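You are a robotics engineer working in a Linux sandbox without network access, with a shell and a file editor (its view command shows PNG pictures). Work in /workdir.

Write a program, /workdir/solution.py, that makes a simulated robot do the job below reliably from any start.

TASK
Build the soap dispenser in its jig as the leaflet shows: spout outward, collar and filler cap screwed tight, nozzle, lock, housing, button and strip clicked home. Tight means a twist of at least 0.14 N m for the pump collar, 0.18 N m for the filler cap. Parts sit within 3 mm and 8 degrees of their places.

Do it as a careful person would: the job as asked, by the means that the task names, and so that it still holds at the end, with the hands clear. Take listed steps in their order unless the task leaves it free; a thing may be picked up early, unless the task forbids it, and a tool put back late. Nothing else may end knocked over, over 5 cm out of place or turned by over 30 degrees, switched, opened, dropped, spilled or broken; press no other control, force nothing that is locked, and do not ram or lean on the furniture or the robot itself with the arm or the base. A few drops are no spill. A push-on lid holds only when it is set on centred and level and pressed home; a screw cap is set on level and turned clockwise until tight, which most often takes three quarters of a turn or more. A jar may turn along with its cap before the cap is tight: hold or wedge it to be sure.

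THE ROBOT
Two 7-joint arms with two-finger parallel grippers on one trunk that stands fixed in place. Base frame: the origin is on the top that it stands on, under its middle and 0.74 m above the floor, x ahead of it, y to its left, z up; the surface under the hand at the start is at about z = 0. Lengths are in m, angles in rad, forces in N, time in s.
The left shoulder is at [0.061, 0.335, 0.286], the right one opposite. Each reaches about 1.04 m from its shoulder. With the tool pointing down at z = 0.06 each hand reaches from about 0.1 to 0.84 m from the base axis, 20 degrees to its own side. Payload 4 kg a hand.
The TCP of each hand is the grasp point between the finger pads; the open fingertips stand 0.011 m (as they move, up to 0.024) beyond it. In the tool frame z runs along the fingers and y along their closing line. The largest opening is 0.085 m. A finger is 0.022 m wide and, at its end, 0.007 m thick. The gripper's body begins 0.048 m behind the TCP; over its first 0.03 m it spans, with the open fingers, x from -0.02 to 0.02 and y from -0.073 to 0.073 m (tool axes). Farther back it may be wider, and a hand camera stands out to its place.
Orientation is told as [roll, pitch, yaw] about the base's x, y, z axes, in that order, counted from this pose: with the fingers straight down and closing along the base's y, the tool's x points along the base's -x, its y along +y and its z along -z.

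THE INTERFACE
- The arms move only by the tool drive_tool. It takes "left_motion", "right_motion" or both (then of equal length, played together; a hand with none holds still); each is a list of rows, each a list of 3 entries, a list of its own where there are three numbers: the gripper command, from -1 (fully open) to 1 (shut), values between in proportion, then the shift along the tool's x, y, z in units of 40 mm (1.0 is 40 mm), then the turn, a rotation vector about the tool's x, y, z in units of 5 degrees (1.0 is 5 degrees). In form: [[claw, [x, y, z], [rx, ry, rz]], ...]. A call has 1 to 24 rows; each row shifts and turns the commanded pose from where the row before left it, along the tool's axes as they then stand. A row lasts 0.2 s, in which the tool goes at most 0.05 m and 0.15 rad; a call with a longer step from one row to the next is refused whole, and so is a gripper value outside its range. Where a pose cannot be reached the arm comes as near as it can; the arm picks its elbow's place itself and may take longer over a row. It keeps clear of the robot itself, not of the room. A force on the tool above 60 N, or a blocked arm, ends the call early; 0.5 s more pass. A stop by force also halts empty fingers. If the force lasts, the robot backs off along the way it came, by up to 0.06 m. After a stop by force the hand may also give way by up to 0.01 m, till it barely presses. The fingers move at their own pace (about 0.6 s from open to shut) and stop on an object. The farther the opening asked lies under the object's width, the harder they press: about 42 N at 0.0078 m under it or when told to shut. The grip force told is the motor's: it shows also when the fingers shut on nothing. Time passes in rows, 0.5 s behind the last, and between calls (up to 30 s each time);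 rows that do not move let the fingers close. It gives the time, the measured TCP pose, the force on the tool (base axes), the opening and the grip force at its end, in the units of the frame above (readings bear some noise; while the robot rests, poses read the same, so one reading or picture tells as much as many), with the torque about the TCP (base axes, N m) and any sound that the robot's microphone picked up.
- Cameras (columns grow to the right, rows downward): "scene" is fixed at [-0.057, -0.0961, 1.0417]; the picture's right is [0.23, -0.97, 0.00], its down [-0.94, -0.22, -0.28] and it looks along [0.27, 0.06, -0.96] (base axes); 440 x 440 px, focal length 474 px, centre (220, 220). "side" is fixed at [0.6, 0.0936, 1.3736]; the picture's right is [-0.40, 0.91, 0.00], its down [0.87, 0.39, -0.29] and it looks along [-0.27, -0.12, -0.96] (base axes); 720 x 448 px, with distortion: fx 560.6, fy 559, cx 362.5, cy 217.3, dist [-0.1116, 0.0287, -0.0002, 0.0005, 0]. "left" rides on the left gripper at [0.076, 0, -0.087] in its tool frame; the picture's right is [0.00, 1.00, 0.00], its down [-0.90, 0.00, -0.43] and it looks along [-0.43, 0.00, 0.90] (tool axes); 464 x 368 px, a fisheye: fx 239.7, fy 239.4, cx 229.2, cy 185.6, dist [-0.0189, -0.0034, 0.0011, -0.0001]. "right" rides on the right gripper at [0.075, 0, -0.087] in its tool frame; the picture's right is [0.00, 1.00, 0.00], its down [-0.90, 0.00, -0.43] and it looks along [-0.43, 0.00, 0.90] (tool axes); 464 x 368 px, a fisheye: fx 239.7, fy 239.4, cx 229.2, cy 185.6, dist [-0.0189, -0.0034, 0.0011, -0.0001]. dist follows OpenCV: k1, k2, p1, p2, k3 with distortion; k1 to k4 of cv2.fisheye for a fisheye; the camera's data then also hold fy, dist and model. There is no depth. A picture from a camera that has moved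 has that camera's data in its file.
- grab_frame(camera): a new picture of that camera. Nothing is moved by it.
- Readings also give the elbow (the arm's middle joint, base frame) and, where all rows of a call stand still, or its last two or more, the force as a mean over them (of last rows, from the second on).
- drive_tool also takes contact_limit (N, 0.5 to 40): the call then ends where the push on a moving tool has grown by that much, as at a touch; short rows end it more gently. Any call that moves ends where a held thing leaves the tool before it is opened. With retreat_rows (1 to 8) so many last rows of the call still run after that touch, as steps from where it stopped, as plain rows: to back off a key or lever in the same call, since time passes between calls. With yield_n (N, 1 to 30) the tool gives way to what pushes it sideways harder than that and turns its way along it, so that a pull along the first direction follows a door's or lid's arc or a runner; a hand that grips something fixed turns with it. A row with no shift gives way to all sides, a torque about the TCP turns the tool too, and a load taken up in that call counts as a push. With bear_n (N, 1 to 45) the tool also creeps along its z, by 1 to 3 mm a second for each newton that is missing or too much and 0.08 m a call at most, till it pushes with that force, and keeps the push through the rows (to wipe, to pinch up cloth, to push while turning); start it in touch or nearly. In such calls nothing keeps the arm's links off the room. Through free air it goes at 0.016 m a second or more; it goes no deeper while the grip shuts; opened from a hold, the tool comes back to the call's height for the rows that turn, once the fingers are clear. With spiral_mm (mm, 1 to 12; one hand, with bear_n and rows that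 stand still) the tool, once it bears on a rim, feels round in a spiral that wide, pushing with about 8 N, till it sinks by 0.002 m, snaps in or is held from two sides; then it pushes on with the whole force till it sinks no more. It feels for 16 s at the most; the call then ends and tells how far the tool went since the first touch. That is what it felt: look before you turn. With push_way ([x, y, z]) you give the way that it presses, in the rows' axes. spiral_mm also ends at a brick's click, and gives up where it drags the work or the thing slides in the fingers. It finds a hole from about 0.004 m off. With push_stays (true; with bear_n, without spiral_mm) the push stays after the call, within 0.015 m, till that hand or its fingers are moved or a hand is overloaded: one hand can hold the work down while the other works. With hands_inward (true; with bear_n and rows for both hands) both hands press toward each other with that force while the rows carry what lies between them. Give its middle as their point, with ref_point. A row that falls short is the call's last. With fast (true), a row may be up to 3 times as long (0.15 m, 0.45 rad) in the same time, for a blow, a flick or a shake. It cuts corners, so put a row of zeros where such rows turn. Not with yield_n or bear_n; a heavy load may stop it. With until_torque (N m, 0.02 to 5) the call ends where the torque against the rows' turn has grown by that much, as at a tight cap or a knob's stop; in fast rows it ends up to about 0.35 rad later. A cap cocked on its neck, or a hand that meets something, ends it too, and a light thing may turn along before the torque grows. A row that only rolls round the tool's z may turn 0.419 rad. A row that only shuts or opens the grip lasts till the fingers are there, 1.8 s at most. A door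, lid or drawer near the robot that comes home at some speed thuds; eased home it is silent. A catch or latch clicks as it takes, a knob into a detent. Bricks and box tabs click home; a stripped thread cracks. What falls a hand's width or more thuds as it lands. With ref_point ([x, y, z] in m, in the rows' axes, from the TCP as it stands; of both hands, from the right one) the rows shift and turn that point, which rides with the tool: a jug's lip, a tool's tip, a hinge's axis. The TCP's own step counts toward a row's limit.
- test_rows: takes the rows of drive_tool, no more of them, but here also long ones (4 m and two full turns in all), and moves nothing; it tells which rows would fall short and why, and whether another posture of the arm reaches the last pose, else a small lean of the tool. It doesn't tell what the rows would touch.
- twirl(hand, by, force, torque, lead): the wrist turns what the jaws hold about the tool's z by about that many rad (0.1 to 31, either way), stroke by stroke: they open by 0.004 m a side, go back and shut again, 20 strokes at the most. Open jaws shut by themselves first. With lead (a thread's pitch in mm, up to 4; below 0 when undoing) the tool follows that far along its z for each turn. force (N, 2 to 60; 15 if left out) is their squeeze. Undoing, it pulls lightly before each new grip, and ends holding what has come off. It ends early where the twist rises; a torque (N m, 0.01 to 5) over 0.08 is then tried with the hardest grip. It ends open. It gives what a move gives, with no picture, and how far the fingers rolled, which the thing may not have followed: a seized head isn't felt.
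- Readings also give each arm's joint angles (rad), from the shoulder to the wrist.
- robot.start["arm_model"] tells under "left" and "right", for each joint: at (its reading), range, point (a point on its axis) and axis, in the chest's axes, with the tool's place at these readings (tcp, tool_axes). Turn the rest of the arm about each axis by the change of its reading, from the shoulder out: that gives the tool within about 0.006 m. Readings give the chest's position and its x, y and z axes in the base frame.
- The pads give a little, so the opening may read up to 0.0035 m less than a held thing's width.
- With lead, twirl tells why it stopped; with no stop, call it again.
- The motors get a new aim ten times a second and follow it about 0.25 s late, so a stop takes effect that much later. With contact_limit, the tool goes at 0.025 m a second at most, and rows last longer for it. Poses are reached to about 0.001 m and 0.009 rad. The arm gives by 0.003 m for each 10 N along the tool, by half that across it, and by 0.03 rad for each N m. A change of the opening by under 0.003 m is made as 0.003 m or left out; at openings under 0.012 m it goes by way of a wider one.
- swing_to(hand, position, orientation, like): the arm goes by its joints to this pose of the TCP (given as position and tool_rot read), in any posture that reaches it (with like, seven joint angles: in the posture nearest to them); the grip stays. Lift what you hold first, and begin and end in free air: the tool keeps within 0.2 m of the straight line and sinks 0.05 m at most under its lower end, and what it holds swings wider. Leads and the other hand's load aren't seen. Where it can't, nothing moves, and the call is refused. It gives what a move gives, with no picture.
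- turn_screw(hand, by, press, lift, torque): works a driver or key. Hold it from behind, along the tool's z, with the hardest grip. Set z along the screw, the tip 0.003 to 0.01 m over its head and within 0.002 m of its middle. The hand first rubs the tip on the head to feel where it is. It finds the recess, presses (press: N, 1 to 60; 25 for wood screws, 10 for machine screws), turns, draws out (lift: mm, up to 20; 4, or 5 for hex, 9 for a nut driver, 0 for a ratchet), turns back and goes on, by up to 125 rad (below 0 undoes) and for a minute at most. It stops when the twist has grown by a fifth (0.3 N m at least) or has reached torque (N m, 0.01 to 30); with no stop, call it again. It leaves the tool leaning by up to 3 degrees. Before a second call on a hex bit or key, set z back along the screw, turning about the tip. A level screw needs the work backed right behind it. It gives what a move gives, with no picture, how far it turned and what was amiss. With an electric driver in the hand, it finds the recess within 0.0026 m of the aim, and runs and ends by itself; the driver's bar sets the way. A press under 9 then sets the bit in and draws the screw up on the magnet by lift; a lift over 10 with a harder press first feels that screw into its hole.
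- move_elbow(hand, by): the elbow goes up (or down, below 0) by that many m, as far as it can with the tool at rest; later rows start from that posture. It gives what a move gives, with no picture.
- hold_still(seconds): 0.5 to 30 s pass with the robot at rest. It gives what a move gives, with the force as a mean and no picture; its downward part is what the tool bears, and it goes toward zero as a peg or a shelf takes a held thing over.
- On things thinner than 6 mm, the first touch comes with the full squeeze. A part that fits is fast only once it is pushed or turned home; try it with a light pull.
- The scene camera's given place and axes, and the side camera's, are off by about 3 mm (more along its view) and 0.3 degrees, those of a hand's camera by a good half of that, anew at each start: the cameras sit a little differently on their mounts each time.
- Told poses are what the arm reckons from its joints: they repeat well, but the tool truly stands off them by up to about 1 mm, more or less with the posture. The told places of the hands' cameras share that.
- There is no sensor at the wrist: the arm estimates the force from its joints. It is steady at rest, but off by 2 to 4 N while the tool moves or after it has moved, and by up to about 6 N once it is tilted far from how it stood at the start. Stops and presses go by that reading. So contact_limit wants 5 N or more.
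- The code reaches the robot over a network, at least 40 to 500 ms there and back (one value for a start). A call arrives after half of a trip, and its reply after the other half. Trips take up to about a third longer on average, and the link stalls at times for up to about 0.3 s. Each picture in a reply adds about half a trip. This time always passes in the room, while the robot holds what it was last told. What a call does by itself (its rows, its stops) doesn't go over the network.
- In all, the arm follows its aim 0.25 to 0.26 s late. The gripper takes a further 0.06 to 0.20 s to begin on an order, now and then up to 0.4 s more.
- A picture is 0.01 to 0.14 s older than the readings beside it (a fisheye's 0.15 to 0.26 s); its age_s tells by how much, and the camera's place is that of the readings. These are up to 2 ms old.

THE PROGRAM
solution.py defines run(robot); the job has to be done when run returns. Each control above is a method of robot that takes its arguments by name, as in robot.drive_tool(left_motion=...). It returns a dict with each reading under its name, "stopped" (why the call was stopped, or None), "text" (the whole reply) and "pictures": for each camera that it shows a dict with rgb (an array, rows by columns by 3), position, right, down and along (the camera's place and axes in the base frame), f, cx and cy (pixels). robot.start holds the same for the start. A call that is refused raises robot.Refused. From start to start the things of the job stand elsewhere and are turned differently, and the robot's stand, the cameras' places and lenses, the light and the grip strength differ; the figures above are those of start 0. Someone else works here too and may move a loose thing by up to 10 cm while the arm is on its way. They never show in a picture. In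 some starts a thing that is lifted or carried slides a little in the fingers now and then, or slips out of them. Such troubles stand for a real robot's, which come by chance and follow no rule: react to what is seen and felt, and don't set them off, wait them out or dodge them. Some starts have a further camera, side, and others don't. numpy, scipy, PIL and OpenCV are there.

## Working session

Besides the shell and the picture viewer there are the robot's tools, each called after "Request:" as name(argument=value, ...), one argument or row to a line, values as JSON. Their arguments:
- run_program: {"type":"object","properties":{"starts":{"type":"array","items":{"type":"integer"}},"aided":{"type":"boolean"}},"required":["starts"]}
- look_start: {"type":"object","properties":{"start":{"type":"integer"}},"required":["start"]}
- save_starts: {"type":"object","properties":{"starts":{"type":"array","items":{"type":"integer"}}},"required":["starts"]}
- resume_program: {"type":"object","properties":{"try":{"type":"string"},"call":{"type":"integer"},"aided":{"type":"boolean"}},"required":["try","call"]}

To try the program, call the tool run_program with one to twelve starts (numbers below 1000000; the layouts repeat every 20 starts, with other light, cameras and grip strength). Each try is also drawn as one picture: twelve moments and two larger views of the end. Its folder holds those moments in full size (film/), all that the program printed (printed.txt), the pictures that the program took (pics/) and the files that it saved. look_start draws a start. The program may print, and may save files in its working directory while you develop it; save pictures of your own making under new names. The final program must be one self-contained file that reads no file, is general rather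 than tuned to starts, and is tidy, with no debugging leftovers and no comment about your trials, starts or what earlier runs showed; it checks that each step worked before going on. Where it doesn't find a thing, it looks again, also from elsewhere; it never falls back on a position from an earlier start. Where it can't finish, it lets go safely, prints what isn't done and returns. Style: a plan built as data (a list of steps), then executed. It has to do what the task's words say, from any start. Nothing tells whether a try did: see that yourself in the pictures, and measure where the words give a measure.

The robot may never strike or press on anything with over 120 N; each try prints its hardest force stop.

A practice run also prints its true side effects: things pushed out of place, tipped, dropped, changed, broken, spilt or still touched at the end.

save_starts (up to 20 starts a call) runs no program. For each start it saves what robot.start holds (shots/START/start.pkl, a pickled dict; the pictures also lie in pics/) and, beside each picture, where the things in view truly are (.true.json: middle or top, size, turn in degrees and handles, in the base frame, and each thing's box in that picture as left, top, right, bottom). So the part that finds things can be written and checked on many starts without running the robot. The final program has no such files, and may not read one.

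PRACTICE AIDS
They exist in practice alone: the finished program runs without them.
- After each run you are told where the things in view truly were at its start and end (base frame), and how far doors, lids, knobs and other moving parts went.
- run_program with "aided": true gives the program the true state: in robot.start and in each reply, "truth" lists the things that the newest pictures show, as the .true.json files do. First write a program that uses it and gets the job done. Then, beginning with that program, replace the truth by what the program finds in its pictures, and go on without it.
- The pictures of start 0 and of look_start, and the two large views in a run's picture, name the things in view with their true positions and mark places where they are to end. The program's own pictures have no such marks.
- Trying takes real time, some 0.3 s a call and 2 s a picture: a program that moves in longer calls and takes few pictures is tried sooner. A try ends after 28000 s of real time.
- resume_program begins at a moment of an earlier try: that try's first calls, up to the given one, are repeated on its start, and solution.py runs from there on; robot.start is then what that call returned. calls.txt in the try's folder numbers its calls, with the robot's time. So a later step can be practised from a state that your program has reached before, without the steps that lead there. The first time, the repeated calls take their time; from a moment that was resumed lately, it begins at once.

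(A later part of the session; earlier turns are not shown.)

Request:
run_program(
  starts=[20,25,26,28,29,33,34,35,36,37,38,39],
  aided=true,
)

```text
start 20: the program crashed; ended at 138 s after 62 calls; force stops 0; side effects: none; picture: runs/021_start20/film.png
truly, at the start (base frame, m): pump body middle [0.218, -0.02, 0.02], turned -31.0 degrees; check valve middle [0.219, 0.149, 0.011], turned -120.0 degrees; pump spring middle [0.464, 0.053, 0.011], turned -167.0 degrees; blue piston middle [0.46, 0.148, 0.02], turned 69.0 degrees; tank seal middle [0.286, -0.347, 0.005], turned -14.0 degrees; soap tank middle [0.394, -0.316, 0.028], turned 88.0 degrees; filler sieve middle [0.135, -0.109, 0.011], turned 161.0 degrees; pump collar middle [0.242, 0.051, 0.007], turned -132.0 degrees; soap nozzle middle [0.371, 0.204, 0.006], turned 105.0 degrees; lock barrel middle [0.311, 0.231, 0.009], turned 124.0 degrees; pump housing middle [0.303, 0.305, 0.024], turned -139.0 degrees; push button middle [0.521, 0.17, 0.008], turned -31.0 degrees; filler cap middle [0.292, -0.29, 0.009], turned 78.0 degrees; front strip middle [0.194, -0.316, 0.006], turned -49.0 degrees; leaflet middle [0.641, -0.152, 0.133], turned -90.0 degrees; back plate middle [0.366, -0.07, 0.024], turned -90.0 degrees
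truly, at the end (base frame, m): pump body middle [0.218, -0.02, 0.02], turned -31.0 degrees; check valve middle [0.219, 0.149, 0.011], turned -120.0 degrees; pump spring middle [0.464, 0.053, 0.011], turned -167.0 degrees; blue piston middle [0.46, 0.148, 0.02], turned 69.0 degrees; tank seal middle [0.286, -0.347, 0.005], turned -14.0 degrees; soap tank middle [0.394, -0.316, 0.028], turned 88.0 degrees; filler sieve middle [0.135, -0.109, 0.011], turned 161.0 degrees; pump collar middle [0.242, 0.051, 0.007], turned -132.0 degrees; soap nozzle middle [0.371, 0.204, 0.006], turned 105.0 degrees; lock barrel middle [0.311, 0.231, 0.009], turned 124.0 degrees; pump housing middle [0.303, 0.305, 0.024], turned -139.0 degrees; push button middle [0.521, 0.17, 0.008], turned -31.0 degrees; filler cap middle [0.292, -0.29, 0.009], turned 78.0 degrees; front strip middle [0.194, -0.316, 0.006], turned -49.0 degrees; back plate middle [0.366, -0.07, 0.024], turned -90.0 degrees; leaflet middle [0.641, -0.152, 0.133], turned -90.0 degrees
Traceback (most recent call last):
  File "solution.py", line 1817, in run
    w.mover.draw_in(); w.scout.get_bearings()
                       ~~~~~~~~~~~~~~~~~~~~^^
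  File "solution.py", line 1424, in get_bearings
    self.note_jig(arm)
    ~~~~~~~~~~~~~^^^^^
  File "solution.py", line 1458, in note_jig
    view = self.overhead(arm, self.bench.board.p, np.pi, 0.16)
  File "solution.py", line 1442, in overhead
    if self.admits(arm, pose) and self.mover.reach(arm, pose):
                                  ~~~~~~~~~~~~~~~~^^^^^^^^^^^
  File "solution.py", line 1177, in reach
    return self.proceed(arm, goal) or (self.proceed(arm, HUB[arm.hand]) and self.proceed(arm, goal))
           ~~~~~~~~~~~~^^^^^^^^^^^
  File "solution.py", line 1209, in proceed
    arm.swing(path[-1], joints)
    ~~~~~~~~~^^^^^^^^^^^^^^^^^^
  File "solution.py", line 344, in swing
    self.check(self.rig.call("swing_to", hand=self.hand, position=goal.p.tolist(),
               ~~~~~~~~~~~~~^^^^^^^^^^^^^^^^^^^^^^^^^^^^^^^^^^^^^^^^^^^^^^^^^^^^^^
  File "solution.py", line 1796, in call
    r=_call(self,control,**k); NOW['n']+=1; NOW['t']=r.get('t',NOW['t'])
  File "solution.py", line 373, in call
    raise Trouble(f"{control} was refused: {refusal}") from None
<run_path>.Trouble: swing_to was refused: it found no way there; nothing moved

start 25: the program crashed; ended at 136 s after 62 calls; force stops 0; side effects: none; picture: runs/021_start25/film.png
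truly, at the start (base frame, m): pump body middle [0.369, 0.371, 0.02], turned -65.0 degrees; check valve middle [0.171, 0.061, 0.011], turned -47.0 degrees; pump spring middle [0.155, -0.009, 0.011], turned -87.0 degrees; blue piston middle [0.365, 0.311, 0.02], turned 50.0 degrees; tank seal middle [0.106, 0.133, 0.005], turned 83.0 degrees; soap tank middle [0.212, -0.274, 0.028], turned -54.0 degrees; filler sieve middle [0.07, -0.196, 0.011], turned 148.0 degrees; pump collar middle [0.055, 0.131, 0.007], turned 59.0 degrees; soap nozzle middle [0.163, 0.157, 0.006], turned -128.0 degrees; lock barrel middle [0.142, -0.052, 0.009], turned -159.0 degrees; pump housing middle [0.16, 0.273, 0.024], turned 19.0 degrees; push button middle [0.225, 0.393, 0.008], turned 99.0 degrees; filler cap middle [0.061, -0.072, 0.009], turned -179.0 degrees; front strip middle [0.095, -0.139, 0.006], turned -13.0 degrees; leaflet middle [0.48, -0.081, 0.133], turned -103.0 degrees; back plate middle [0.266, 0.03, 0.024], turned -90.0 degrees
truly, at the end (base frame, m): pump body middle [0.369, 0.371, 0.02], turned -65.0 degrees; check valve middle [0.171, 0.061, 0.011], turned -47.0 degrees; pump spring middle [0.155, -0.009, 0.011], turned -87.0 degrees; blue piston middle [0.365, 0.311, 0.02], turned 50.0 degrees; tank seal middle [0.106, 0.133, 0.005], turned 83.0 degrees; soap tank middle [0.212, -0.274, 0.028], turned -54.0 degrees; filler sieve middle [0.07, -0.196, 0.011], turned 148.0 degrees; pump collar middle [0.055, 0.131, 0.007], turned 59.0 degrees; soap nozzle middle [0.163, 0.157, 0.006], turned -128.0 degrees; lock barrel middle [0.142, -0.052, 0.009], turned -159.0 degrees; pump housing middle [0.16, 0.273, 0.024], turned 19.0 degrees; push button middle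 [0.225, 0.393, 0.008], turned 99.0 degrees; filler cap middle [0.061, -0.072, 0.009], turned -179.0 degrees; front strip middle [0.095, -0.139, 0.006], turned -13.0 degrees; back plate middle [0.266, 0.03, 0.024], turned -90.0 degrees; leaflet middle [0.48, -0.081, 0.133], turned -103.0 degrees
Traceback (most recent call last):
  File "solution.py", line 1817, in run
    w.mover.draw_in(); w.scout.get_bearings()
                       ~~~~~~~~~~~~~~~~~~~~^^
  File "solution.py", line 1424, in get_bearings
    self.note_jig(arm)
    ~~~~~~~~~~~~~^^^^^
  File "solution.py", line 1458, in note_jig
    view = self.overhead(arm, self.bench.board.p, np.pi, 0.16)
  File "solution.py", line 1442, in overhead
    if self.admits(arm, pose) and self.mover.reach(arm, pose):
                                  ~~~~~~~~~~~~~~~~^^^^^^^^^^^
  File "solution.py", line 1177, in reach
    return self.proceed(arm, goal) or (self.proceed(arm, HUB[arm.hand]) and self.proceed(arm, goal))
           ~~~~~~~~~~~~^^^^^^^^^^^
  File "solution.py", line 1209, in proceed
    arm.swing(path[-1], joints)
    ~~~~~~~~~^^^^^^^^^^^^^^^^^^
  File "solution.py", line 344, in swing
    self.check(self.rig.call("swing_to", hand=self.hand, position=goal.p.tolist(),
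               ~~~~~~~~~~~~~^^^^^^^^^^^^^^^^^^^^^^^^^^^^^^^^^^^^^^^^^^^^^^^^^^^^^^
  File "solution.py", line 1796, in call
    r=_call(self,control,**k); NOW['n']+=1; NOW['t']=r.get('t',NOW['t'])
  File "solution.py", line 373, in call
    raise Trouble(f"{control} was refused: {refusal}") from None
<run_path>.Trouble: swing_to was refused: it found no way there; nothing moved

start 26: the program crashed; ended at 137 s after 62 calls; force stops 0; side effects: none; picture: runs/021_start26/film.png
truly, at the start (base frame, m): pump body middle [0.36, 0.014, 0.02], turned -86.0 degrees; check valve middle [0.346, 0.302, 0.011], turned -75.0 degrees; pump spring middle [0.101, 0.219, 0.011], turned -81.0 degrees; blue piston middle [0.29, -0.235, 0.02], turned 45.0 degrees; tank seal middle [0.174, -0.231, 0.005], turned -63.0 degrees; soap tank middle [0.346, -0.347, 0.028], turned 68.0 degrees; filler sieve middle [0.073, -0.114, 0.011], turned -117.0 degrees; pump collar middle [0.166, 0.177, 0.007], turned -56.0 degrees; soap nozzle middle [0.293, 0.261, 0.006], turned -19.0 degrees; lock barrel middle [0.266, 0.182, 0.009], turned -69.0 degrees; pump housing middle [0.137, -0.014, 0.024], turned 159.0 degrees; push button middle [0.081, 0.143, 0.008], turned -66.0 degrees; filler cap middle [0.112, -0.251, 0.009], turned 149.0 degrees; front strip middle [0.364, -0.174, 0.006], turned -31.0 degrees; leaflet middle [0.529, -0.061, 0.133], turned -87.0 degrees; back plate middle [0.266, -0.02, 0.024], turned -90.0 degrees
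truly, at the end (base frame, m): pump body middle [0.36, 0.014, 0.02], turned -86.0 degrees; check valve middle [0.346, 0.302, 0.011], turned -75.0 degrees; pump spring middle [0.101, 0.219, 0.011], turned -81.0 degrees; blue piston middle [0.29, -0.235, 0.02], turned 45.0 degrees; tank seal middle [0.174, -0.231, 0.005], turned -63.0 degrees; soap tank middle [0.346, -0.347, 0.028], turned 68.0 degrees; filler sieve middle [0.073, -0.114, 0.011], turned -117.0 degrees; pump collar middle [0.166, 0.177, 0.007], turned -56.0 degrees; soap nozzle middle [0.293, 0.261, 0.006], turned -19.0 degrees; lock barrel middle [0.266, 0.182, 0.009], turned -69.0 degrees; pump housing middle [0.137, -0.014, 0.024], turned 159.0 degrees; push button middle [0.081, 0.143, 0.008], turned -66.0 degrees; filler cap middle [0.112, -0.251, 0.009], turned 149.0 degrees; front strip middle [0.364, -0.174, 0.006], turned -31.0 degrees; back plate middle [0.266, -0.02, 0.024], turned -90.0 degrees; leaflet middle [0.529, -0.061, 0.133], turned -87.0 degrees
Traceback (most recent call last):
  File "solution.py", line 1817, in run
    w.mover.draw_in(); w.scout.get_bearings()
                       ~~~~~~~~~~~~~~~~~~~~^^
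  File "solution.py", line 1424, in get_bearings
    self.note_jig(arm)
    ~~~~~~~~~~~~~^^^^^
  File "solution.py", line 1458, in note_jig
    view = self.overhead(arm, self.bench.board.p, np.pi, 0.16)
  File "solution.py", line 1442, in overhead
    if self.admits(arm, pose) and self.mover.reach(arm, pose):
                                  ~~~~~~~~~~~~~~~~^^^^^^^^^^^
  File "solution.py", line 1177, in reach
    return self.proceed(arm, goal) or (self.proceed(arm, HUB[arm.hand]) and self.proceed(arm, goal))
           ~~~~~~~~~~~~^^^^^^^^^^^
  File "solution.py", line 1209, in proceed
    arm.swing(path[-1], joints)
    ~~~~~~~~~^^^^^^^^^^^^^^^^^^
  File "solution.py", line 344, in swing
    self.check(self.rig.call("swing_to", hand=self.hand, position=goal.p.tolist(),
               ~~~~~~~~~~~~~^^^^^^^^^^^^^^^^^^^^^^^^^^^^^^^^^^^^^^^^^^^^^^^^^^^^^^
  File "solution.py", line 1796, in call
    r=_call(self,control,**k); NOW['n']+=1; NOW['t']=r.get('t',NOW['t'])
  File "solution.py", line 373, in call
    raise Trouble(f"{control} was refused: {refusal}") from None
<run_path>.Trouble: swing_to was refused: it found no way there; nothing moved

start 28: the program crashed; ended at 137 s after 62 calls; force stops 0; side effects: none; picture: runs/021_start28/film.png
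truly, at the start (base frame, m): pump body middle [0.079, 0.241, 0.02], turned 80.0 degrees; check valve middle [0.406, 0.131, 0.011], turned 158.0 degrees; pump spring middle [0.227, -0.048, 0.011], turned -117.0 degrees; blue piston middle [0.445, 0.078, 0.02], turned 67.0 degrees; tank seal middle [0.438, -0.144, 0.005], turned 96.0 degrees; soap tank middle [0.146, -0.105, 0.028], turned 69.0 degrees; filler sieve middle [0.05, -0.224, 0.011], turned 113.0 degrees; pump collar middle [0.221, 0.231, 0.007], turned 20.0 degrees; soap nozzle middle [0.32, 0.2, 0.006], turned -32.0 degrees; lock barrel middle [0.452, -0.233, 0.009], turned 0.0 degrees; pump housing middle [0.1, 0.036, 0.024], turned 7.0 degrees; push button middle [0.365, 0.276, 0.008], turned -80.0 degrees; filler cap middle [0.315, -0.322, 0.009], turned -110.0 degrees; front strip middle [0.433, -0.047, 0.006], turned -162.0 degrees; leaflet middle [0.587, 0.013, 0.133], turned -90.0 degrees; pressure gauge middle [0.346, -0.46, 0.026], turned -90.0 degrees
truly, at the end (base frame, m): pump body middle [0.079, 0.241, 0.02], turned 80.0 degrees; check valve middle [0.406, 0.131, 0.011], turned 158.0 degrees; pump spring middle [0.227, -0.048, 0.011], turned -117.0 degrees; blue piston middle [0.445, 0.078, 0.02], turned 67.0 degrees; tank seal middle [0.438, -0.144, 0.005], turned 96.0 degrees; soap tank middle [0.146, -0.105, 0.028], turned 69.0 degrees; filler sieve middle [0.05, -0.224, 0.011], turned 113.0 degrees; pump collar middle [0.221, 0.231, 0.007], turned 20.0 degrees; soap nozzle middle [0.32, 0.2, 0.006], turned -32.0 degrees; lock barrel middle [0.452, -0.233, 0.009], turned 0.0 degrees; pump housing middle [0.1, 0.036, 0.024], turned 7.0 degrees; push button middle [0.365, 0.276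, 0.008], turned -80.0 degrees; filler cap middle [0.315, -0.322, 0.009], turned -110.0 degrees; front strip middle [0.433, -0.047, 0.006], turned -162.0 degrees; back plate middle [0.316, -0.02, 0.024], turned -90.0 degrees; leaflet middle [0.587, 0.013, 0.133], turned -90.0 degrees
Traceback (most recent call last):
  File "solution.py", line 1817, in run
    w.mover.draw_in(); w.scout.get_bearings()
                       ~~~~~~~~~~~~~~~~~~~~^^
  File "solution.py", line 1424, in get_bearings
    self.note_jig(arm)
    ~~~~~~~~~~~~~^^^^^
  File "solution.py", line 1458, in note_jig
    view = self.overhead(arm, self.bench.board.p, np.pi, 0.16)
  File "solution.py", line 1442, in overhead
    if self.admits(arm, pose) and self.mover.reach(arm, pose):
                                  ~~~~~~~~~~~~~~~~^^^^^^^^^^^
  File "solution.py", line 1177, in reach
    return self.proceed(arm, goal) or (self.proceed(arm, HUB[arm.hand]) and self.proceed(arm, goal))
           ~~~~~~~~~~~~^^^^^^^^^^^
  File "solution.py", line 1209, in proceed
    arm.swing(path[-1], joints)
    ~~~~~~~~~^^^^^^^^^^^^^^^^^^
  File "solution.py", line 344, in swing
    self.check(self.rig.call("swing_to", hand=self.hand, position=goal.p.tolist(),
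               ~~~~~~~~~~~~~^^^^^^^^^^^^^^^^^^^^^^^^^^^^^^^^^^^^^^^^^^^^^^^^^^^^^^
  File "solution.py", line 1796, in call
    r=_call(self,control,**k); NOW['n']+=1; NOW['t']=r.get('t',NOW['t'])
  File "solution.py", line 373, in call
    raise Trouble(f"{control} was refused: {refusal}") from None
<run_path>.Trouble: swing_to was refused: it found no way there; nothing moved

start 29: the program crashed; ended at 142 s after 62 calls; force stops 0; side effects: none; picture: runs/021_start29/film.png
truly, at the start (base frame, m): pump body middle [0.075, 0.123, 0.02], turned 84.0 degrees; check valve middle [0.166, 0.095, 0.011], turned -4.0 degrees; pump spring middle [0.159, 0.3, 0.011], turned -122.0 degrees; blue piston middle [0.169, -0.189, 0.02], turned -163.0 degrees; tank seal middle [0.413, 0.07, 0.005], turned -62.0 degrees; soap tank middle [0.233, -0.281, 0.028], turned -51.0 degrees; filler sieve middle [0.412, -0.106, 0.011], turned 103.0 degrees; pump collar middle [0.12, 0.044, 0.007], turned 145.0 degrees; soap nozzle middle [0.263, 0.277, 0.006], turned 117.0 degrees; lock barrel middle [0.177, -0.073, 0.009], turned 95.0 degrees; pump housing middle [0.417, 0.261, 0.024], turned 100.0 degrees; push button middle [0.303, 0.37, 0.008], turned -115.0 degrees; filler cap middle [0.414, 0.009, 0.009], turned -157.0 degrees; front strip middle [0.139, -0.14, 0.006], turned -174.0 degrees; leaflet middle [0.576, -0.028, 0.133], turned -93.0 degrees; pressure gauge middle [0.346, -0.41, 0.026], turned -90.0 degrees
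truly, at the end (base frame, m): pump body middle [0.075, 0.123, 0.02], turned 84.0 degrees; check valve middle [0.166, 0.095, 0.011], turned -4.0 degrees; pump spring middle [0.159, 0.3, 0.011], turned -122.0 degrees; blue piston middle [0.169, -0.189, 0.02], turned -163.0 degrees; tank seal middle [0.413, 0.07, 0.005], turned -62.0 degrees; soap tank middle [0.233, -0.281, 0.028], turned -51.0 degrees; filler sieve middle [0.412, -0.106, 0.011], turned 103.0 degrees; pump collar middle [0.12, 0.044, 0.007], turned 145.0 degrees; soap nozzle middle [0.263, 0.277, 0.006], turned 117.0 degrees; lock barrel middle [0.177, -0.073, 0.009], turned 95.0 degrees; pump housing middle [0.417, 0.261, 0.024], turned 100.0 degrees; push button middle [0.303, 0.37, 0.008], turned -115.0 degrees; filler cap middle [0.414, 0.009, 0.009], turned -157.0 degrees; front strip middle [0.139, -0.14, 0.006], turned -174.0 degrees; back plate middle [0.316, 0.03, 0.024], turned -90.0 degrees; leaflet middle [0.576, -0.028, 0.133], turned -93.0 degrees
Traceback (most recent call last):
  File "solution.py", line 1817, in run
    w.mover.draw_in(); w.scout.get_bearings()
                       ~~~~~~~~~~~~~~~~~~~~^^
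  File "solution.py", line 1424, in get_bearings
    self.note_jig(arm)
    ~~~~~~~~~~~~~^^^^^
  File "solution.py", line 1458, in note_jig
    view = self.overhead(arm, self.bench.board.p, np.pi, 0.16)
  File "solution.py", line 1442, in overhead
    if self.admits(arm, pose) and self.mover.reach(arm, pose):
                                  ~~~~~~~~~~~~~~~~^^^^^^^^^^^
  File "solution.py", line 1177, in reach
    return self.proceed(arm, goal) or (self.proceed(arm, HUB[arm.hand]) and self.proceed(arm, goal))
           ~~~~~~~~~~~~^^^^^^^^^^^
  File "solution.py", line 1209, in proceed
    arm.swing(path[-1], joints)
    ~~~~~~~~~^^^^^^^^^^^^^^^^^^
  File "solution.py", line 344, in swing
    self.check(self.rig.call("swing_to", hand=self.hand, position=goal.p.tolist(),
               ~~~~~~~~~~~~~^^^^^^^^^^^^^^^^^^^^^^^^^^^^^^^^^^^^^^^^^^^^^^^^^^^^^^
  File "solution.py", line 1796, in call
    r=_call(self,control,**k); NOW['n']+=1; NOW['t']=r.get('t',NOW['t'])
  File "solution.py", line 373, in call
    raise Trouble(f"{control} was refused: {refusal}") from None
<run_path>.Trouble: swing_to was refused: it found no way there; nothing moved

start 33: the program crashed; ended at 132 s after 60 calls; force stops 0; side effects: none; picture: runs/021_start33/film.png
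truly, at the start (base frame, m): pump body middle [0.239, 0.164, 0.02], turned 34.0 degrees; check valve middle [0.137, 0.164, 0.011], turned 49.0 degrees; pump spring middle [0.336, -0.104, 0.011], turned -84.0 degrees; blue piston middle [0.513, 0.171, 0.02], turned 167.0 degrees; tank seal middle [0.297, 0.019, 0.005], turned -69.0 degrees; soap tank middle [0.54, -0.042, 0.028], turned 90.0 degrees; filler sieve middle [0.262, 0.072, 0.011], turned 43.0 degrees; pump collar middle [0.3, 0.139, 0.007], turned 167.0 degrees; soap nozzle middle [0.388, 0.274, 0.006], turned -26.0 degrees; lock barrel middle [0.349, 0.019, 0.009], turned 80.0 degrees; pump housing middle [0.329, 0.376, 0.024], turned 116.0 degrees; push button middle [0.167, 0.337, 0.008], turned -77.0 degrees; filler cap middle [0.569, -0.19, 0.009], turned 84.0 degrees; front strip middle [0.169, -0.046, 0.006], turned -75.0 degrees; back plate middle [0.416, 0.08, 0.024], turned -90.0 degrees; leaflet middle [0.688, 0.099, 0.133], turned -90.0 degrees
truly, at the end (base frame, m): pump body middle [0.239, 0.164, 0.02], turned 34.0 degrees; check valve middle [0.137, 0.164, 0.011], turned 49.0 degrees; pump spring middle [0.336, -0.104, 0.011], turned -84.0 degrees; blue piston middle [0.513, 0.171, 0.02], turned 167.0 degrees; tank seal middle [0.297, 0.019, 0.005], turned -69.0 degrees; soap tank middle [0.54, -0.042, 0.028], turned 90.0 degrees; filler sieve middle [0.262, 0.072, 0.011], turned 43.0 degrees; pump collar middle [0.3, 0.139, 0.007], turned 167.0 degrees; soap nozzle middle [0.388, 0.274, 0.006], turned -26.0 degrees; lock barrel middle [0.349, 0.019, 0.009], turned 80.0 degrees; pump housing middle [0.329, 0.376, 0.024], turned 116.0 degrees; push button middle [0.167, 0.337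, 0.008], turned -77.0 degrees; filler cap middle [0.569, -0.19, 0.009], turned 84.0 degrees; front strip middle [0.169, -0.046, 0.006], turned -75.0 degrees; back plate middle [0.416, 0.08, 0.024], turned -90.0 degrees; leaflet middle [0.688, 0.099, 0.133], turned -90.0 degrees
Traceback (most recent call last):
  File "solution.py", line 1817, in run
    w.mover.draw_in(); w.scout.get_bearings()
                       ~~~~~~~~~~~~~~~~~~~~^^
  File "solution.py", line 1424, in get_bearings
    self.note_jig(arm)
    ~~~~~~~~~~~~~^^^^^
  File "solution.py", line 1458, in note_jig
    view = self.overhead(arm, self.bench.board.p, np.pi, 0.16)
  File "solution.py", line 1442, in overhead
    if self.admits(arm, pose) and self.mover.reach(arm, pose):
                                  ~~~~~~~~~~~~~~~~^^^^^^^^^^^
  File "solution.py", line 1177, in reach
    return self.proceed(arm, goal) or (self.proceed(arm, HUB[arm.hand]) and self.proceed(arm, goal))
           ~~~~~~~~~~~~^^^^^^^^^^^
  File "solution.py", line 1209, in proceed
    arm.swing(path[-1], joints)
    ~~~~~~~~~^^^^^^^^^^^^^^^^^^
  File "solution.py", line 344, in swing
    self.check(self.rig.call("swing_to", hand=self.hand, position=goal.p.tolist(),
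               ~~~~~~~~~~~~~^^^^^^^^^^^^^^^^^^^^^^^^^^^^^^^^^^^^^^^^^^^^^^^^^^^^^^
  File "solution.py", line 1796, in call
    r=_call(self,control,**k); NOW['n']+=1; NOW['t']=r.get('t',NOW['t'])
  File "solution.py", line 373, in call
    raise Trouble(f"{control} was refused: {refusal}") from None
<run_path>.Trouble: swing_to was refused: it found no way there; nothing moved

start 34: the program crashed; ended at 133 s after 62 calls; force stops 0; side effects: none; picture: runs/021_start34/film.png
truly, at the start (base frame, m): pump body middle [0.202, -0.036, 0.02], turned -8.0 degrees; check valve middle [0.264, 0.028, 0.011], turned 33.0 degrees; pump spring middle [0.507, 0.027, 0.011], turned 81.0 degrees; blue piston middle [0.319, 0.167, 0.02], turned -69.0 degrees; tank seal middle [0.275, -0.139, 0.005], turned -95.0 degrees; soap tank middle [0.445, -0.201, 0.028], turned -8.0 degrees; filler sieve middle [0.529, 0.111, 0.011], turned -70.0 degrees; pump collar middle [0.343, 0.078, 0.007], turned 59.0 degrees; soap nozzle middle [0.551, 0.447, 0.006], turned 105.0 degrees; lock barrel middle [0.428, 0.291, 0.009], turned 71.0 degrees; pump housing middle [0.515, 0.336, 0.024], turned -107.0 degrees; push button middle [0.146, 0.319, 0.008], turned 75.0 degrees; filler cap middle [0.527, -0.112, 0.009], turned -33.0 degrees; front strip middle [0.293, -0.031, 0.006], turned -9.0 degrees; pressure gauge middle [0.446, -0.36, 0.026], turned -90.0 degrees; back plate middle [0.416, 0.08, 0.024], turned -90.0 degrees
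truly, at the end (base frame, m): pump body middle [0.202, -0.036, 0.02], turned -8.0 degrees; check valve middle [0.264, 0.028, 0.011], turned 33.0 degrees; pump spring middle [0.507, 0.027, 0.011], turned 81.0 degrees; blue piston middle [0.319, 0.167, 0.02], turned -69.0 degrees; tank seal middle [0.275, -0.139, 0.005], turned -95.0 degrees; soap tank middle [0.445, -0.201, 0.028], turned -8.0 degrees; filler sieve middle [0.529, 0.111, 0.011], turned -70.0 degrees; pump collar middle [0.343, 0.078, 0.007], turned 59.0 degrees; soap nozzle middle [0.551, 0.447, 0.006], turned 105.0 degrees; lock barrel middle [0.428, 0.291, 0.009], turned 71.0 degrees; pump housing middle [0.515, 0.336, 0.024], turned -107.0 degrees; push button middle [0.146, 0.319, 0.008], turned 75.0 degrees; filler cap middle [0.527, -0.112, 0.009], turned -33.0 degrees; front strip middle [0.293, -0.031, 0.006], turned -9.0 degrees; back plate middle [0.416, 0.08, 0.024], turned -90.0 degrees; leaflet middle [0.69, 0.08, 0.133], turned -90.0 degrees
Traceback (most recent call last):
  File "solution.py", line 1817, in run
    w.mover.draw_in(); w.scout.get_bearings()
                       ~~~~~~~~~~~~~~~~~~~~^^
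  File "solution.py", line 1424, in get_bearings
    self.note_jig(arm)
    ~~~~~~~~~~~~~^^^^^
  File "solution.py", line 1458, in note_jig
    view = self.overhead(arm, self.bench.board.p, np.pi, 0.16)
  File "solution.py", line 1442, in overhead
    if self.admits(arm, pose) and self.mover.reach(arm, pose):
                                  ~~~~~~~~~~~~~~~~^^^^^^^^^^^
  File "solution.py", line 1177, in reach
    return self.proceed(arm, goal) or (self.proceed(arm, HUB[arm.hand]) and self.proceed(arm, goal))
           ~~~~~~~~~~~~^^^^^^^^^^^
  File "solution.py", line 1209, in proceed
    arm.swing(path[-1], joints)
    ~~~~~~~~~^^^^^^^^^^^^^^^^^^
  File "solution.py", line 344, in swing
    self.check(self.rig.call("swing_to", hand=self.hand, position=goal.p.tolist(),
               ~~~~~~~~~~~~~^^^^^^^^^^^^^^^^^^^^^^^^^^^^^^^^^^^^^^^^^^^^^^^^^^^^^^
  File "solution.py", line 1796, in call
    r=_call(self,control,**k); NOW['n']+=1; NOW['t']=r.get('t',NOW['t'])
  File "solution.py", line 373, in call
    raise Trouble(f"{control} was refused: {refusal}") from None
<run_path>.Trouble: swing_to was refused: it found no way there; nothing moved

start 35: the program crashed; ended at 146 s after 62 calls; force stops 0; side effects: none; picture: runs/021_start35/film.png
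truly, at the start (base frame, m): pump body middle [0.481, 0.056, 0.02], turned 55.0 degrees; check valve middle [0.397, 0.283, 0.011], turned 143.0 degrees; pump spring middle [0.256, 0.274, 0.011], turned -100.0 degrees; blue piston middle [0.459, 0.184, 0.02], turned -61.0 degrees; tank seal middle [0.289, -0.164, 0.005], turned 153.0 degrees; soap tank middle [0.454, -0.137, 0.028], turned 101.0 degrees; filler sieve middle [0.154, -0.128, 0.011], turned 60.0 degrees; pump collar middle [0.494, 0.247, 0.007], turned -160.0 degrees; soap nozzle middle [0.316, 0.293, 0.006], turned -121.0 degrees; lock barrel middle [0.191, -0.206, 0.009], turned -140.0 degrees; pump housing middle [0.154, -0.006, 0.024], turned -117.0 degrees; push button middle [0.317, 0.48, 0.008], turned -59.0 degrees; filler cap middle [0.552, -0.262, 0.009], turned -52.0 degrees; front strip middle [0.283, -0.099, 0.006], turned -4.0 degrees; pressure gauge middle [0.396, -0.36, 0.026], turned -90.0 degrees; back plate middle [0.366, 0.08, 0.024], turned -90.0 degrees
truly, at the end (base frame, m): pump body middle [0.481, 0.056, 0.02], turned 55.0 degrees; check valve middle [0.397, 0.283, 0.011], turned 143.0 degrees; pump spring middle [0.256, 0.274, 0.011], turned -100.0 degrees; blue piston middle [0.459, 0.184, 0.02], turned -61.0 degrees; tank seal middle [0.289, -0.164, 0.005], turned 153.0 degrees; soap tank middle [0.454, -0.137, 0.028], turned 101.0 degrees; filler sieve middle [0.154, -0.128, 0.011], turned 60.0 degrees; pump collar middle [0.494, 0.247, 0.007], turned -160.0 degrees; soap nozzle middle [0.316, 0.293, 0.006], turned -121.0 degrees; lock barrel middle [0.191, -0.206, 0.009], turned -140.0 degrees; pump housing middle [0.154, -0.006, 0.024], turned -117.0 degrees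; push button middle [0.317, 0.48, 0.008], turned -59.0 degrees; filler cap middle [0.552, -0.262, 0.009], turned -52.0 degrees; front strip middle [0.283, -0.099, 0.006], turned -4.0 degrees; back plate middle [0.366, 0.08, 0.024], turned -90.0 degrees; leaflet middle [0.643, 0.059, 0.133], turned -90.0 degrees
Traceback (most recent call last):
  File "solution.py", line 1817, in run
    w.mover.draw_in(); w.scout.get_bearings()
                       ~~~~~~~~~~~~~~~~~~~~^^
  File "solution.py", line 1424, in get_bearings
    self.note_jig(arm)
    ~~~~~~~~~~~~~^^^^^
  File "solution.py", line 1458, in note_jig
    view = self.overhead(arm, self.bench.board.p, np.pi, 0.16)
  File "solution.py", line 1442, in overhead
    if self.admits(arm, pose) and self.mover.reach(arm, pose):
                                  ~~~~~~~~~~~~~~~~^^^^^^^^^^^
  File "solution.py", line 1177, in reach
    return self.proceed(arm, goal) or (self.proceed(arm, HUB[arm.hand]) and self.proceed(arm, goal))
           ~~~~~~~~~~~~^^^^^^^^^^^
  File "solution.py", line 1209, in proceed
    arm.swing(path[-1], joints)
    ~~~~~~~~~^^^^^^^^^^^^^^^^^^
  File "solution.py", line 344, in swing
    self.check(self.rig.call("swing_to", hand=self.hand, position=goal.p.tolist(),
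               ~~~~~~~~~~~~~^^^^^^^^^^^^^^^^^^^^^^^^^^^^^^^^^^^^^^^^^^^^^^^^^^^^^^
  File "solution.py", line 1796, in call
    r=_call(self,control,**k); NOW['n']+=1; NOW['t']=r.get('t',NOW['t'])
  File "solution.py", line 373, in call
    raise Trouble(f"{control} was refused: {refusal}") from None
<run_path>.Trouble: swing_to was refused: it found no way there; nothing moved

start 36: the program crashed; ended at 135 s after 62 calls; force stops 0; side effects: none; picture: runs/021_start36/film.png
truly, at the start (base frame, m): pump body middle [0.484, 0.346, 0.02], turned 143.0 degrees; check valve middle [0.392, 0.178, 0.011], turned 71.0 degrees; pump spring middle [0.299, 0.084, 0.011], turned 178.0 degrees; blue piston middle [0.186, 0.028, 0.02], turned 28.0 degrees; tank seal middle [0.328, -0.194, 0.005], turned -82.0 degrees; soap tank middle [0.38, -0.359, 0.028], turned -165.0 degrees; filler sieve middle [0.293, -0.137, 0.011], turned 108.0 degrees; pump collar middle [0.399, 0.245, 0.007], turned 74.0 degrees; soap nozzle middle [0.508, 0.093, 0.006], turned -58.0 degrees; lock barrel middle [0.553, -0.021, 0.009], turned -112.0 degrees; pump housing middle [0.529, 0.259, 0.024], turned 39.0 degrees; push button middle [0.204, 0.215, 0.008], turned -97.0 degrees; filler cap middle [0.55, -0.282, 0.009], turned 147.0 degrees; front strip middle [0.432, -0.271, 0.006], turned -172.0 degrees; pressure gauge middle [0.446, -0.46, 0.026], turned -90.0 degrees; back plate middle [0.416, -0.02, 0.024], turned -90.0 degrees
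truly, at the end (base frame, m): pump body middle [0.484, 0.346, 0.02], turned 143.0 degrees; check valve middle [0.392, 0.178, 0.011], turned 71.0 degrees; pump spring middle [0.299, 0.084, 0.011], turned 178.0 degrees; blue piston middle [0.186, 0.028, 0.02], turned 28.0 degrees; tank seal middle [0.328, -0.194, 0.005], turned -82.0 degrees; soap tank middle [0.38, -0.359, 0.028], turned -165.0 degrees; filler sieve middle [0.293, -0.137, 0.011], turned 108.0 degrees; pump collar middle [0.399, 0.245, 0.007], turned 74.0 degrees; soap nozzle middle [0.508, 0.093, 0.006], turned -58.0 degrees; lock barrel middle [0.553, -0.021, 0.009], turned -112.0 degrees; pump housing middle [0.529, 0.259, 0.024], turned 39.0 degrees; push button middle [0.204, 0.215, 0.008], turned -97.0 degrees; filler cap middle [0.55, -0.282, 0.009], turned 147.0 degrees; front strip middle [0.432, -0.271, 0.006], turned -172.0 degrees; back plate middle [0.416, -0.02, 0.024], turned -90.0 degrees; leaflet middle [0.698, 0.01, 0.133], turned -91.0 degrees
Traceback (most recent call last):
  File "solution.py", line 1817, in run
    w.mover.draw_in(); w.scout.get_bearings()
                       ~~~~~~~~~~~~~~~~~~~~^^
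  File "solution.py", line 1424, in get_bearings
    self.note_jig(arm)
    ~~~~~~~~~~~~~^^^^^
  File "solution.py", line 1458, in note_jig
    view = self.overhead(arm, self.bench.board.p, np.pi, 0.16)
  File "solution.py", line 1442, in overhead
    if self.admits(arm, pose) and self.mover.reach(arm, pose):
                                  ~~~~~~~~~~~~~~~~^^^^^^^^^^^
  File "solution.py", line 1177, in reach
    return self.proceed(arm, goal) or (self.proceed(arm, HUB[arm.hand]) and self.proceed(arm, goal))
           ~~~~~~~~~~~~^^^^^^^^^^^
  File "solution.py", line 1209, in proceed
    arm.swing(path[-1], joints)
    ~~~~~~~~~^^^^^^^^^^^^^^^^^^
  File "solution.py", line 344, in swing
    self.check(self.rig.call("swing_to", hand=self.hand, position=goal.p.tolist(),
               ~~~~~~~~~~~~~^^^^^^^^^^^^^^^^^^^^^^^^^^^^^^^^^^^^^^^^^^^^^^^^^^^^^^
  File "solution.py", line 1796, in call
    r=_call(self,control,**k); NOW['n']+=1; NOW['t']=r.get('t',NOW['t'])
  File "solution.py", line 373, in call
    raise Trouble(f"{control} was refused: {refusal}") from None
<run_path>.Trouble: swing_to was refused: it found no way there; nothing moved

start 37: the program crashed; ended at 126 s after 62 calls; force stops 0; side effects: none; picture: runs/021_start37/film.png
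truly, at the start (base frame, m): pump body middle [0.514, 0.116, 0.02], turned -7.0 degrees; check valve middle [0.37, 0.472, 0.011], turned 94.0 degrees; pump spring middle [0.538, 0.032, 0.011], turned 162.0 degrees; blue piston middle [0.479, 0.329, 0.02], turned 38.0 degrees; tank seal middle [0.304, 0.057, 0.005], turned 12.0 degrees; soap tank middle [0.321, -0.168, 0.028], turned -106.0 degrees; filler sieve middle [0.194, -0.088, 0.011], turned -91.0 degrees; pump collar middle [0.274, 0.354, 0.007], turned 90.0 degrees; soap nozzle middle [0.596, 0.379, 0.006], turned -179.0 degrees; lock barrel middle [0.524, -0.14, 0.009], turned 39.0 degrees; pump housing middle [0.293, 0.214, 0.024], turned -29.0 degrees; push button middle [0.314, 0.418, 0.008], turned 165.0 degrees; filler cap middle [0.448, -0.26, 0.009], turned -117.0 degrees; front strip middle [0.526, -0.051, 0.006], turned 81.0 degrees; back plate middle [0.416, 0.08, 0.024], turned -90.0 degrees; leaflet middle [0.676, 0.09, 0.133], turned -89.0 degrees
truly, at the end (base frame, m): pump body middle [0.514, 0.116, 0.02], turned -7.0 degrees; check valve middle [0.37, 0.472, 0.011], turned 94.0 degrees; pump spring middle [0.538, 0.032, 0.011], turned 162.0 degrees; blue piston middle [0.479, 0.329, 0.02], turned 38.0 degrees; tank seal middle [0.304, 0.057, 0.005], turned 12.0 degrees; soap tank middle [0.321, -0.168, 0.028], turned -106.0 degrees; filler sieve middle [0.194, -0.088, 0.011], turned -91.0 degrees; pump collar middle [0.274, 0.354, 0.007], turned 90.0 degrees; soap nozzle middle [0.596, 0.379, 0.006], turned -179.0 degrees; lock barrel middle [0.524, -0.14, 0.009], turned 39.0 degrees; pump housing middle [0.293, 0.214, 0.024], turned -29.0 degrees; push button middle [0.314,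 0.418, 0.008], turned 165.0 degrees; filler cap middle [0.448, -0.26, 0.009], turned -117.0 degrees; front strip middle [0.526, -0.051, 0.006], turned 81.0 degrees; back plate middle [0.416, 0.08, 0.024], turned -90.0 degrees; leaflet middle [0.676, 0.09, 0.133], turned -89.0 degrees
Traceback (most recent call last):
  File "solution.py", line 1817, in run
    w.mover.draw_in(); w.scout.get_bearings()
                       ~~~~~~~~~~~~~~~~~~~~^^
  File "solution.py", line 1424, in get_bearings
    self.note_jig(arm)
    ~~~~~~~~~~~~~^^^^^
  File "solution.py", line 1458, in note_jig
    view = self.overhead(arm, self.bench.board.p, np.pi, 0.16)
  File "solution.py", line 1442, in overhead
    if self.admits(arm, pose) and self.mover.reach(arm, pose):
                                  ~~~~~~~~~~~~~~~~^^^^^^^^^^^
  File "solution.py", line 1177, in reach
    return self.proceed(arm, goal) or (self.proceed(arm, HUB[arm.hand]) and self.proceed(arm, goal))
           ~~~~~~~~~~~~^^^^^^^^^^^
  File "solution.py", line 1209, in proceed
    arm.swing(path[-1], joints)
    ~~~~~~~~~^^^^^^^^^^^^^^^^^^
  File "solution.py", line 344, in swing
    self.check(self.rig.call("swing_to", hand=self.hand, position=goal.p.tolist(),
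               ~~~~~~~~~~~~~^^^^^^^^^^^^^^^^^^^^^^^^^^^^^^^^^^^^^^^^^^^^^^^^^^^^^^
  File "solution.py", line 1796, in call
    r=_call(self,control,**k); NOW['n']+=1; NOW['t']=r.get('t',NOW['t'])
  File "solution.py", line 373, in call
    raise Trouble(f"{control} was refused: {refusal}") from None
<run_path>.Trouble: swing_to was refused: it found no way there; nothing moved

start 38: the program crashed; ended at 153 s after 62 calls; force stops 0; side effects: none; picture: runs/021_start38/film.png
truly, at the start (base frame, m): pump body middle [0.306, 0.286, 0.02], turned -110.0 degrees; check valve middle [0.481, -0.001, 0.011], turned 130.0 degrees; pump spring middle [0.354, 0.336, 0.011], turned -2.0 degrees; blue piston middle [0.462, 0.203, 0.02], turned 175.0 degrees; tank seal middle [0.152, -0.068, 0.005], turned -175.0 degrees; soap tank middle [0.487, -0.278, 0.028], turned -101.0 degrees; filler sieve middle [0.483, 0.098, 0.011], turned -90.0 degrees; pump collar middle [0.253, 0.215, 0.007], turned 91.0 degrees; soap nozzle middle [0.395, 0.23, 0.006], turned -176.0 degrees; lock barrel middle [0.258, -0.067, 0.009], turned -112.0 degrees; pump housing middle [0.495, 0.34, 0.024], turned -171.0 degrees; push button middle [0.19, -0.009, 0.008], turned 147.0 degrees; filler cap middle [0.174, -0.221, 0.009], turned -47.0 degrees; front strip middle [0.484, -0.133, 0.006], turned -34.0 degrees; back plate middle [0.366, 0.03, 0.024], turned -90.0 degrees; leaflet middle [0.643, 0.058, 0.133], turned -89.0 degrees
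truly, at the end (base frame, m): pump body middle [0.306, 0.286, 0.02], turned -110.0 degrees; check valve middle [0.481, -0.001, 0.011], turned 130.0 degrees; pump spring middle [0.354, 0.336, 0.011], turned -2.0 degrees; blue piston middle [0.462, 0.203, 0.02], turned 175.0 degrees; tank seal middle [0.152, -0.068, 0.005], turned -175.0 degrees; soap tank middle [0.487, -0.278, 0.028], turned -101.0 degrees; filler sieve middle [0.483, 0.098, 0.011], turned -90.0 degrees; pump collar middle [0.253, 0.215, 0.007], turned 91.0 degrees; soap nozzle middle [0.395, 0.23, 0.006], turned -176.0 degrees; lock barrel middle [0.258, -0.067, 0.009], turned -112.0 degrees; pump housing middle [0.495, 0.34, 0.024], turned -171.0 degrees; push button middle [0.19, -0.009, 0.008], turned 147.0 degrees; filler cap middle [0.174, -0.221, 0.009], turned -47.0 degrees; front strip middle [0.484, -0.133, 0.006], turned -34.0 degrees; back plate middle [0.366, 0.03, 0.024], turned -90.0 degrees; leaflet middle [0.643, 0.058, 0.133], turned -89.0 degrees
Traceback (most recent call last):
  File "solution.py", line 1817, in run
    w.mover.draw_in(); w.scout.get_bearings()
                       ~~~~~~~~~~~~~~~~~~~~^^
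  File "solution.py", line 1424, in get_bearings
    self.note_jig(arm)
    ~~~~~~~~~~~~~^^^^^
  File "solution.py", line 1458, in note_jig
    view = self.overhead(arm, self.bench.board.p, np.pi, 0.16)
  File "solution.py", line 1442, in overhead
    if self.admits(arm, pose) and self.mover.reach(arm, pose):
                                  ~~~~~~~~~~~~~~~~^^^^^^^^^^^
  File "solution.py", line 1177, in reach
    return self.proceed(arm, goal) or (self.proceed(arm, HUB[arm.hand]) and self.proceed(arm, goal))
           ~~~~~~~~~~~~^^^^^^^^^^^
  File "solution.py", line 1209, in proceed
    arm.swing(path[-1], joints)
    ~~~~~~~~~^^^^^^^^^^^^^^^^^^
  File "solution.py", line 344, in swing
    self.check(self.rig.call("swing_to", hand=self.hand, position=goal.p.tolist(),
               ~~~~~~~~~~~~~^^^^^^^^^^^^^^^^^^^^^^^^^^^^^^^^^^^^^^^^^^^^^^^^^^^^^^
  File "solution.py", line 1796, in call
    r=_call(self,control,**k); NOW['n']+=1; NOW['t']=r.get('t',NOW['t'])
  File "solution.py", line 373, in call
    raise Trouble(f"{control} was refused: {refusal}") from None
<run_path>.Trouble: swing_to was refused: it found no way there; nothing moved

start 39: the program crashed; ended at 137 s after 62 calls; force stops 0; side effects: none; picture: runs/021_start39/film.png
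truly, at the start (base frame, m): pump body middle [0.512, 0.031, 0.02], turned -46.0 degrees; check valve middle [0.283, 0.285, 0.011], turned 27.0 degrees; pump spring middle [0.545, -0.079, 0.011], turned 170.0 degrees; blue piston middle [0.331, -0.036, 0.02], turned -50.0 degrees; tank seal middle [0.413, 0.186, 0.005], turned 74.0 degrees; soap tank middle [0.524, -0.366, 0.028], turned -24.0 degrees; filler sieve middle [0.219, -0.209, 0.011], turned -157.0 degrees; pump collar middle [0.237, -0.003, 0.007], turned 51.0 degrees; soap nozzle middle [0.271, 0.168, 0.006], turned -51.0 degrees; lock barrel middle [0.523, -0.135, 0.009], turned -135.0 degrees; pump housing middle [0.435, 0.342, 0.024], turned 95.0 degrees; push button middle [0.511, 0.32, 0.008], turned -22.0 degrees; filler cap middle [0.274, -0.278, 0.009], turned -30.0 degrees; front strip middle [0.488, -0.239, 0.006], turned -18.0 degrees; leaflet middle [0.695, -0.018, 0.133], turned -89.0 degrees; pressure gauge middle [0.446, -0.46, 0.026], turned -90.0 degrees
truly, at the end (base frame, m): pump body middle [0.512, 0.031, 0.02], turned -46.0 degrees; check valve middle [0.283, 0.285, 0.011], turned 27.0 degrees; pump spring middle [0.545, -0.079, 0.011], turned 170.0 degrees; blue piston middle [0.331, -0.036, 0.02], turned -50.0 degrees; tank seal middle [0.413, 0.186, 0.005], turned 74.0 degrees; soap tank middle [0.524, -0.366, 0.028], turned -24.0 degrees; filler sieve middle [0.219, -0.209, 0.011], turned -157.0 degrees; pump collar middle [0.237, -0.003, 0.007], turned 51.0 degrees; soap nozzle middle [0.271, 0.168, 0.006], turned -51.0 degrees; lock barrel middle [0.523, -0.135, 0.009], turned -135.0 degrees; pump housing middle [0.435, 0.342, 0.024], turned 95.0 degrees; push button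 middle [0.511, 0.32, 0.008], turned -22.0 degrees; filler cap middle [0.274, -0.278, 0.009], turned -30.0 degrees; front strip middle [0.488, -0.239, 0.006], turned -18.0 degrees; back plate middle [0.416, -0.02, 0.024], turned -90.0 degrees; leaflet middle [0.695, -0.018, 0.133], turned -89.0 degrees
Traceback (most recent call last):
  File "solution.py", line 1817, in run
    w.mover.draw_in(); w.scout.get_bearings()
                       ~~~~~~~~~~~~~~~~~~~~^^
  File "solution.py", line 1424, in get_bearings
    self.note_jig(arm)
    ~~~~~~~~~~~~~^^^^^
  File "solution.py", line 1458, in note_jig
    view = self.overhead(arm, self.bench.board.p, np.pi, 0.16)
  File "solution.py", line 1442, in overhead
    if self.admits(arm, pose) and self.mover.reach(arm, pose):
                                  ~~~~~~~~~~~~~~~~^^^^^^^^^^^
  File "solution.py", line 1177, in reach
    return self.proceed(arm, goal) or (self.proceed(arm, HUB[arm.hand]) and self.proceed(arm, goal))
           ~~~~~~~~~~~~^^^^^^^^^^^
  File "solution.py", line 1209, in proceed
    arm.swing(path[-1], joints)
    ~~~~~~~~~^^^^^^^^^^^^^^^^^^
  File "solution.py", line 344, in swing
    self.check(self.rig.call("swing_to", hand=self.hand, position=goal.p.tolist(),
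               ~~~~~~~~~~~~~^^^^^^^^^^^^^^^^^^^^^^^^^^^^^^^^^^^^^^^^^^^^^^^^^^^^^^
  File "solution.py", line 1796, in call
    r=_call(self,control,**k); NOW['n']+=1; NOW['t']=r.get('t',NOW['t'])
  File "solution.py", line 373, in call
    raise Trouble(f"{control} was refused: {refusal}") from None
<run_path>.Trouble: swing_to was refused: it found no way there; nothing moved
```

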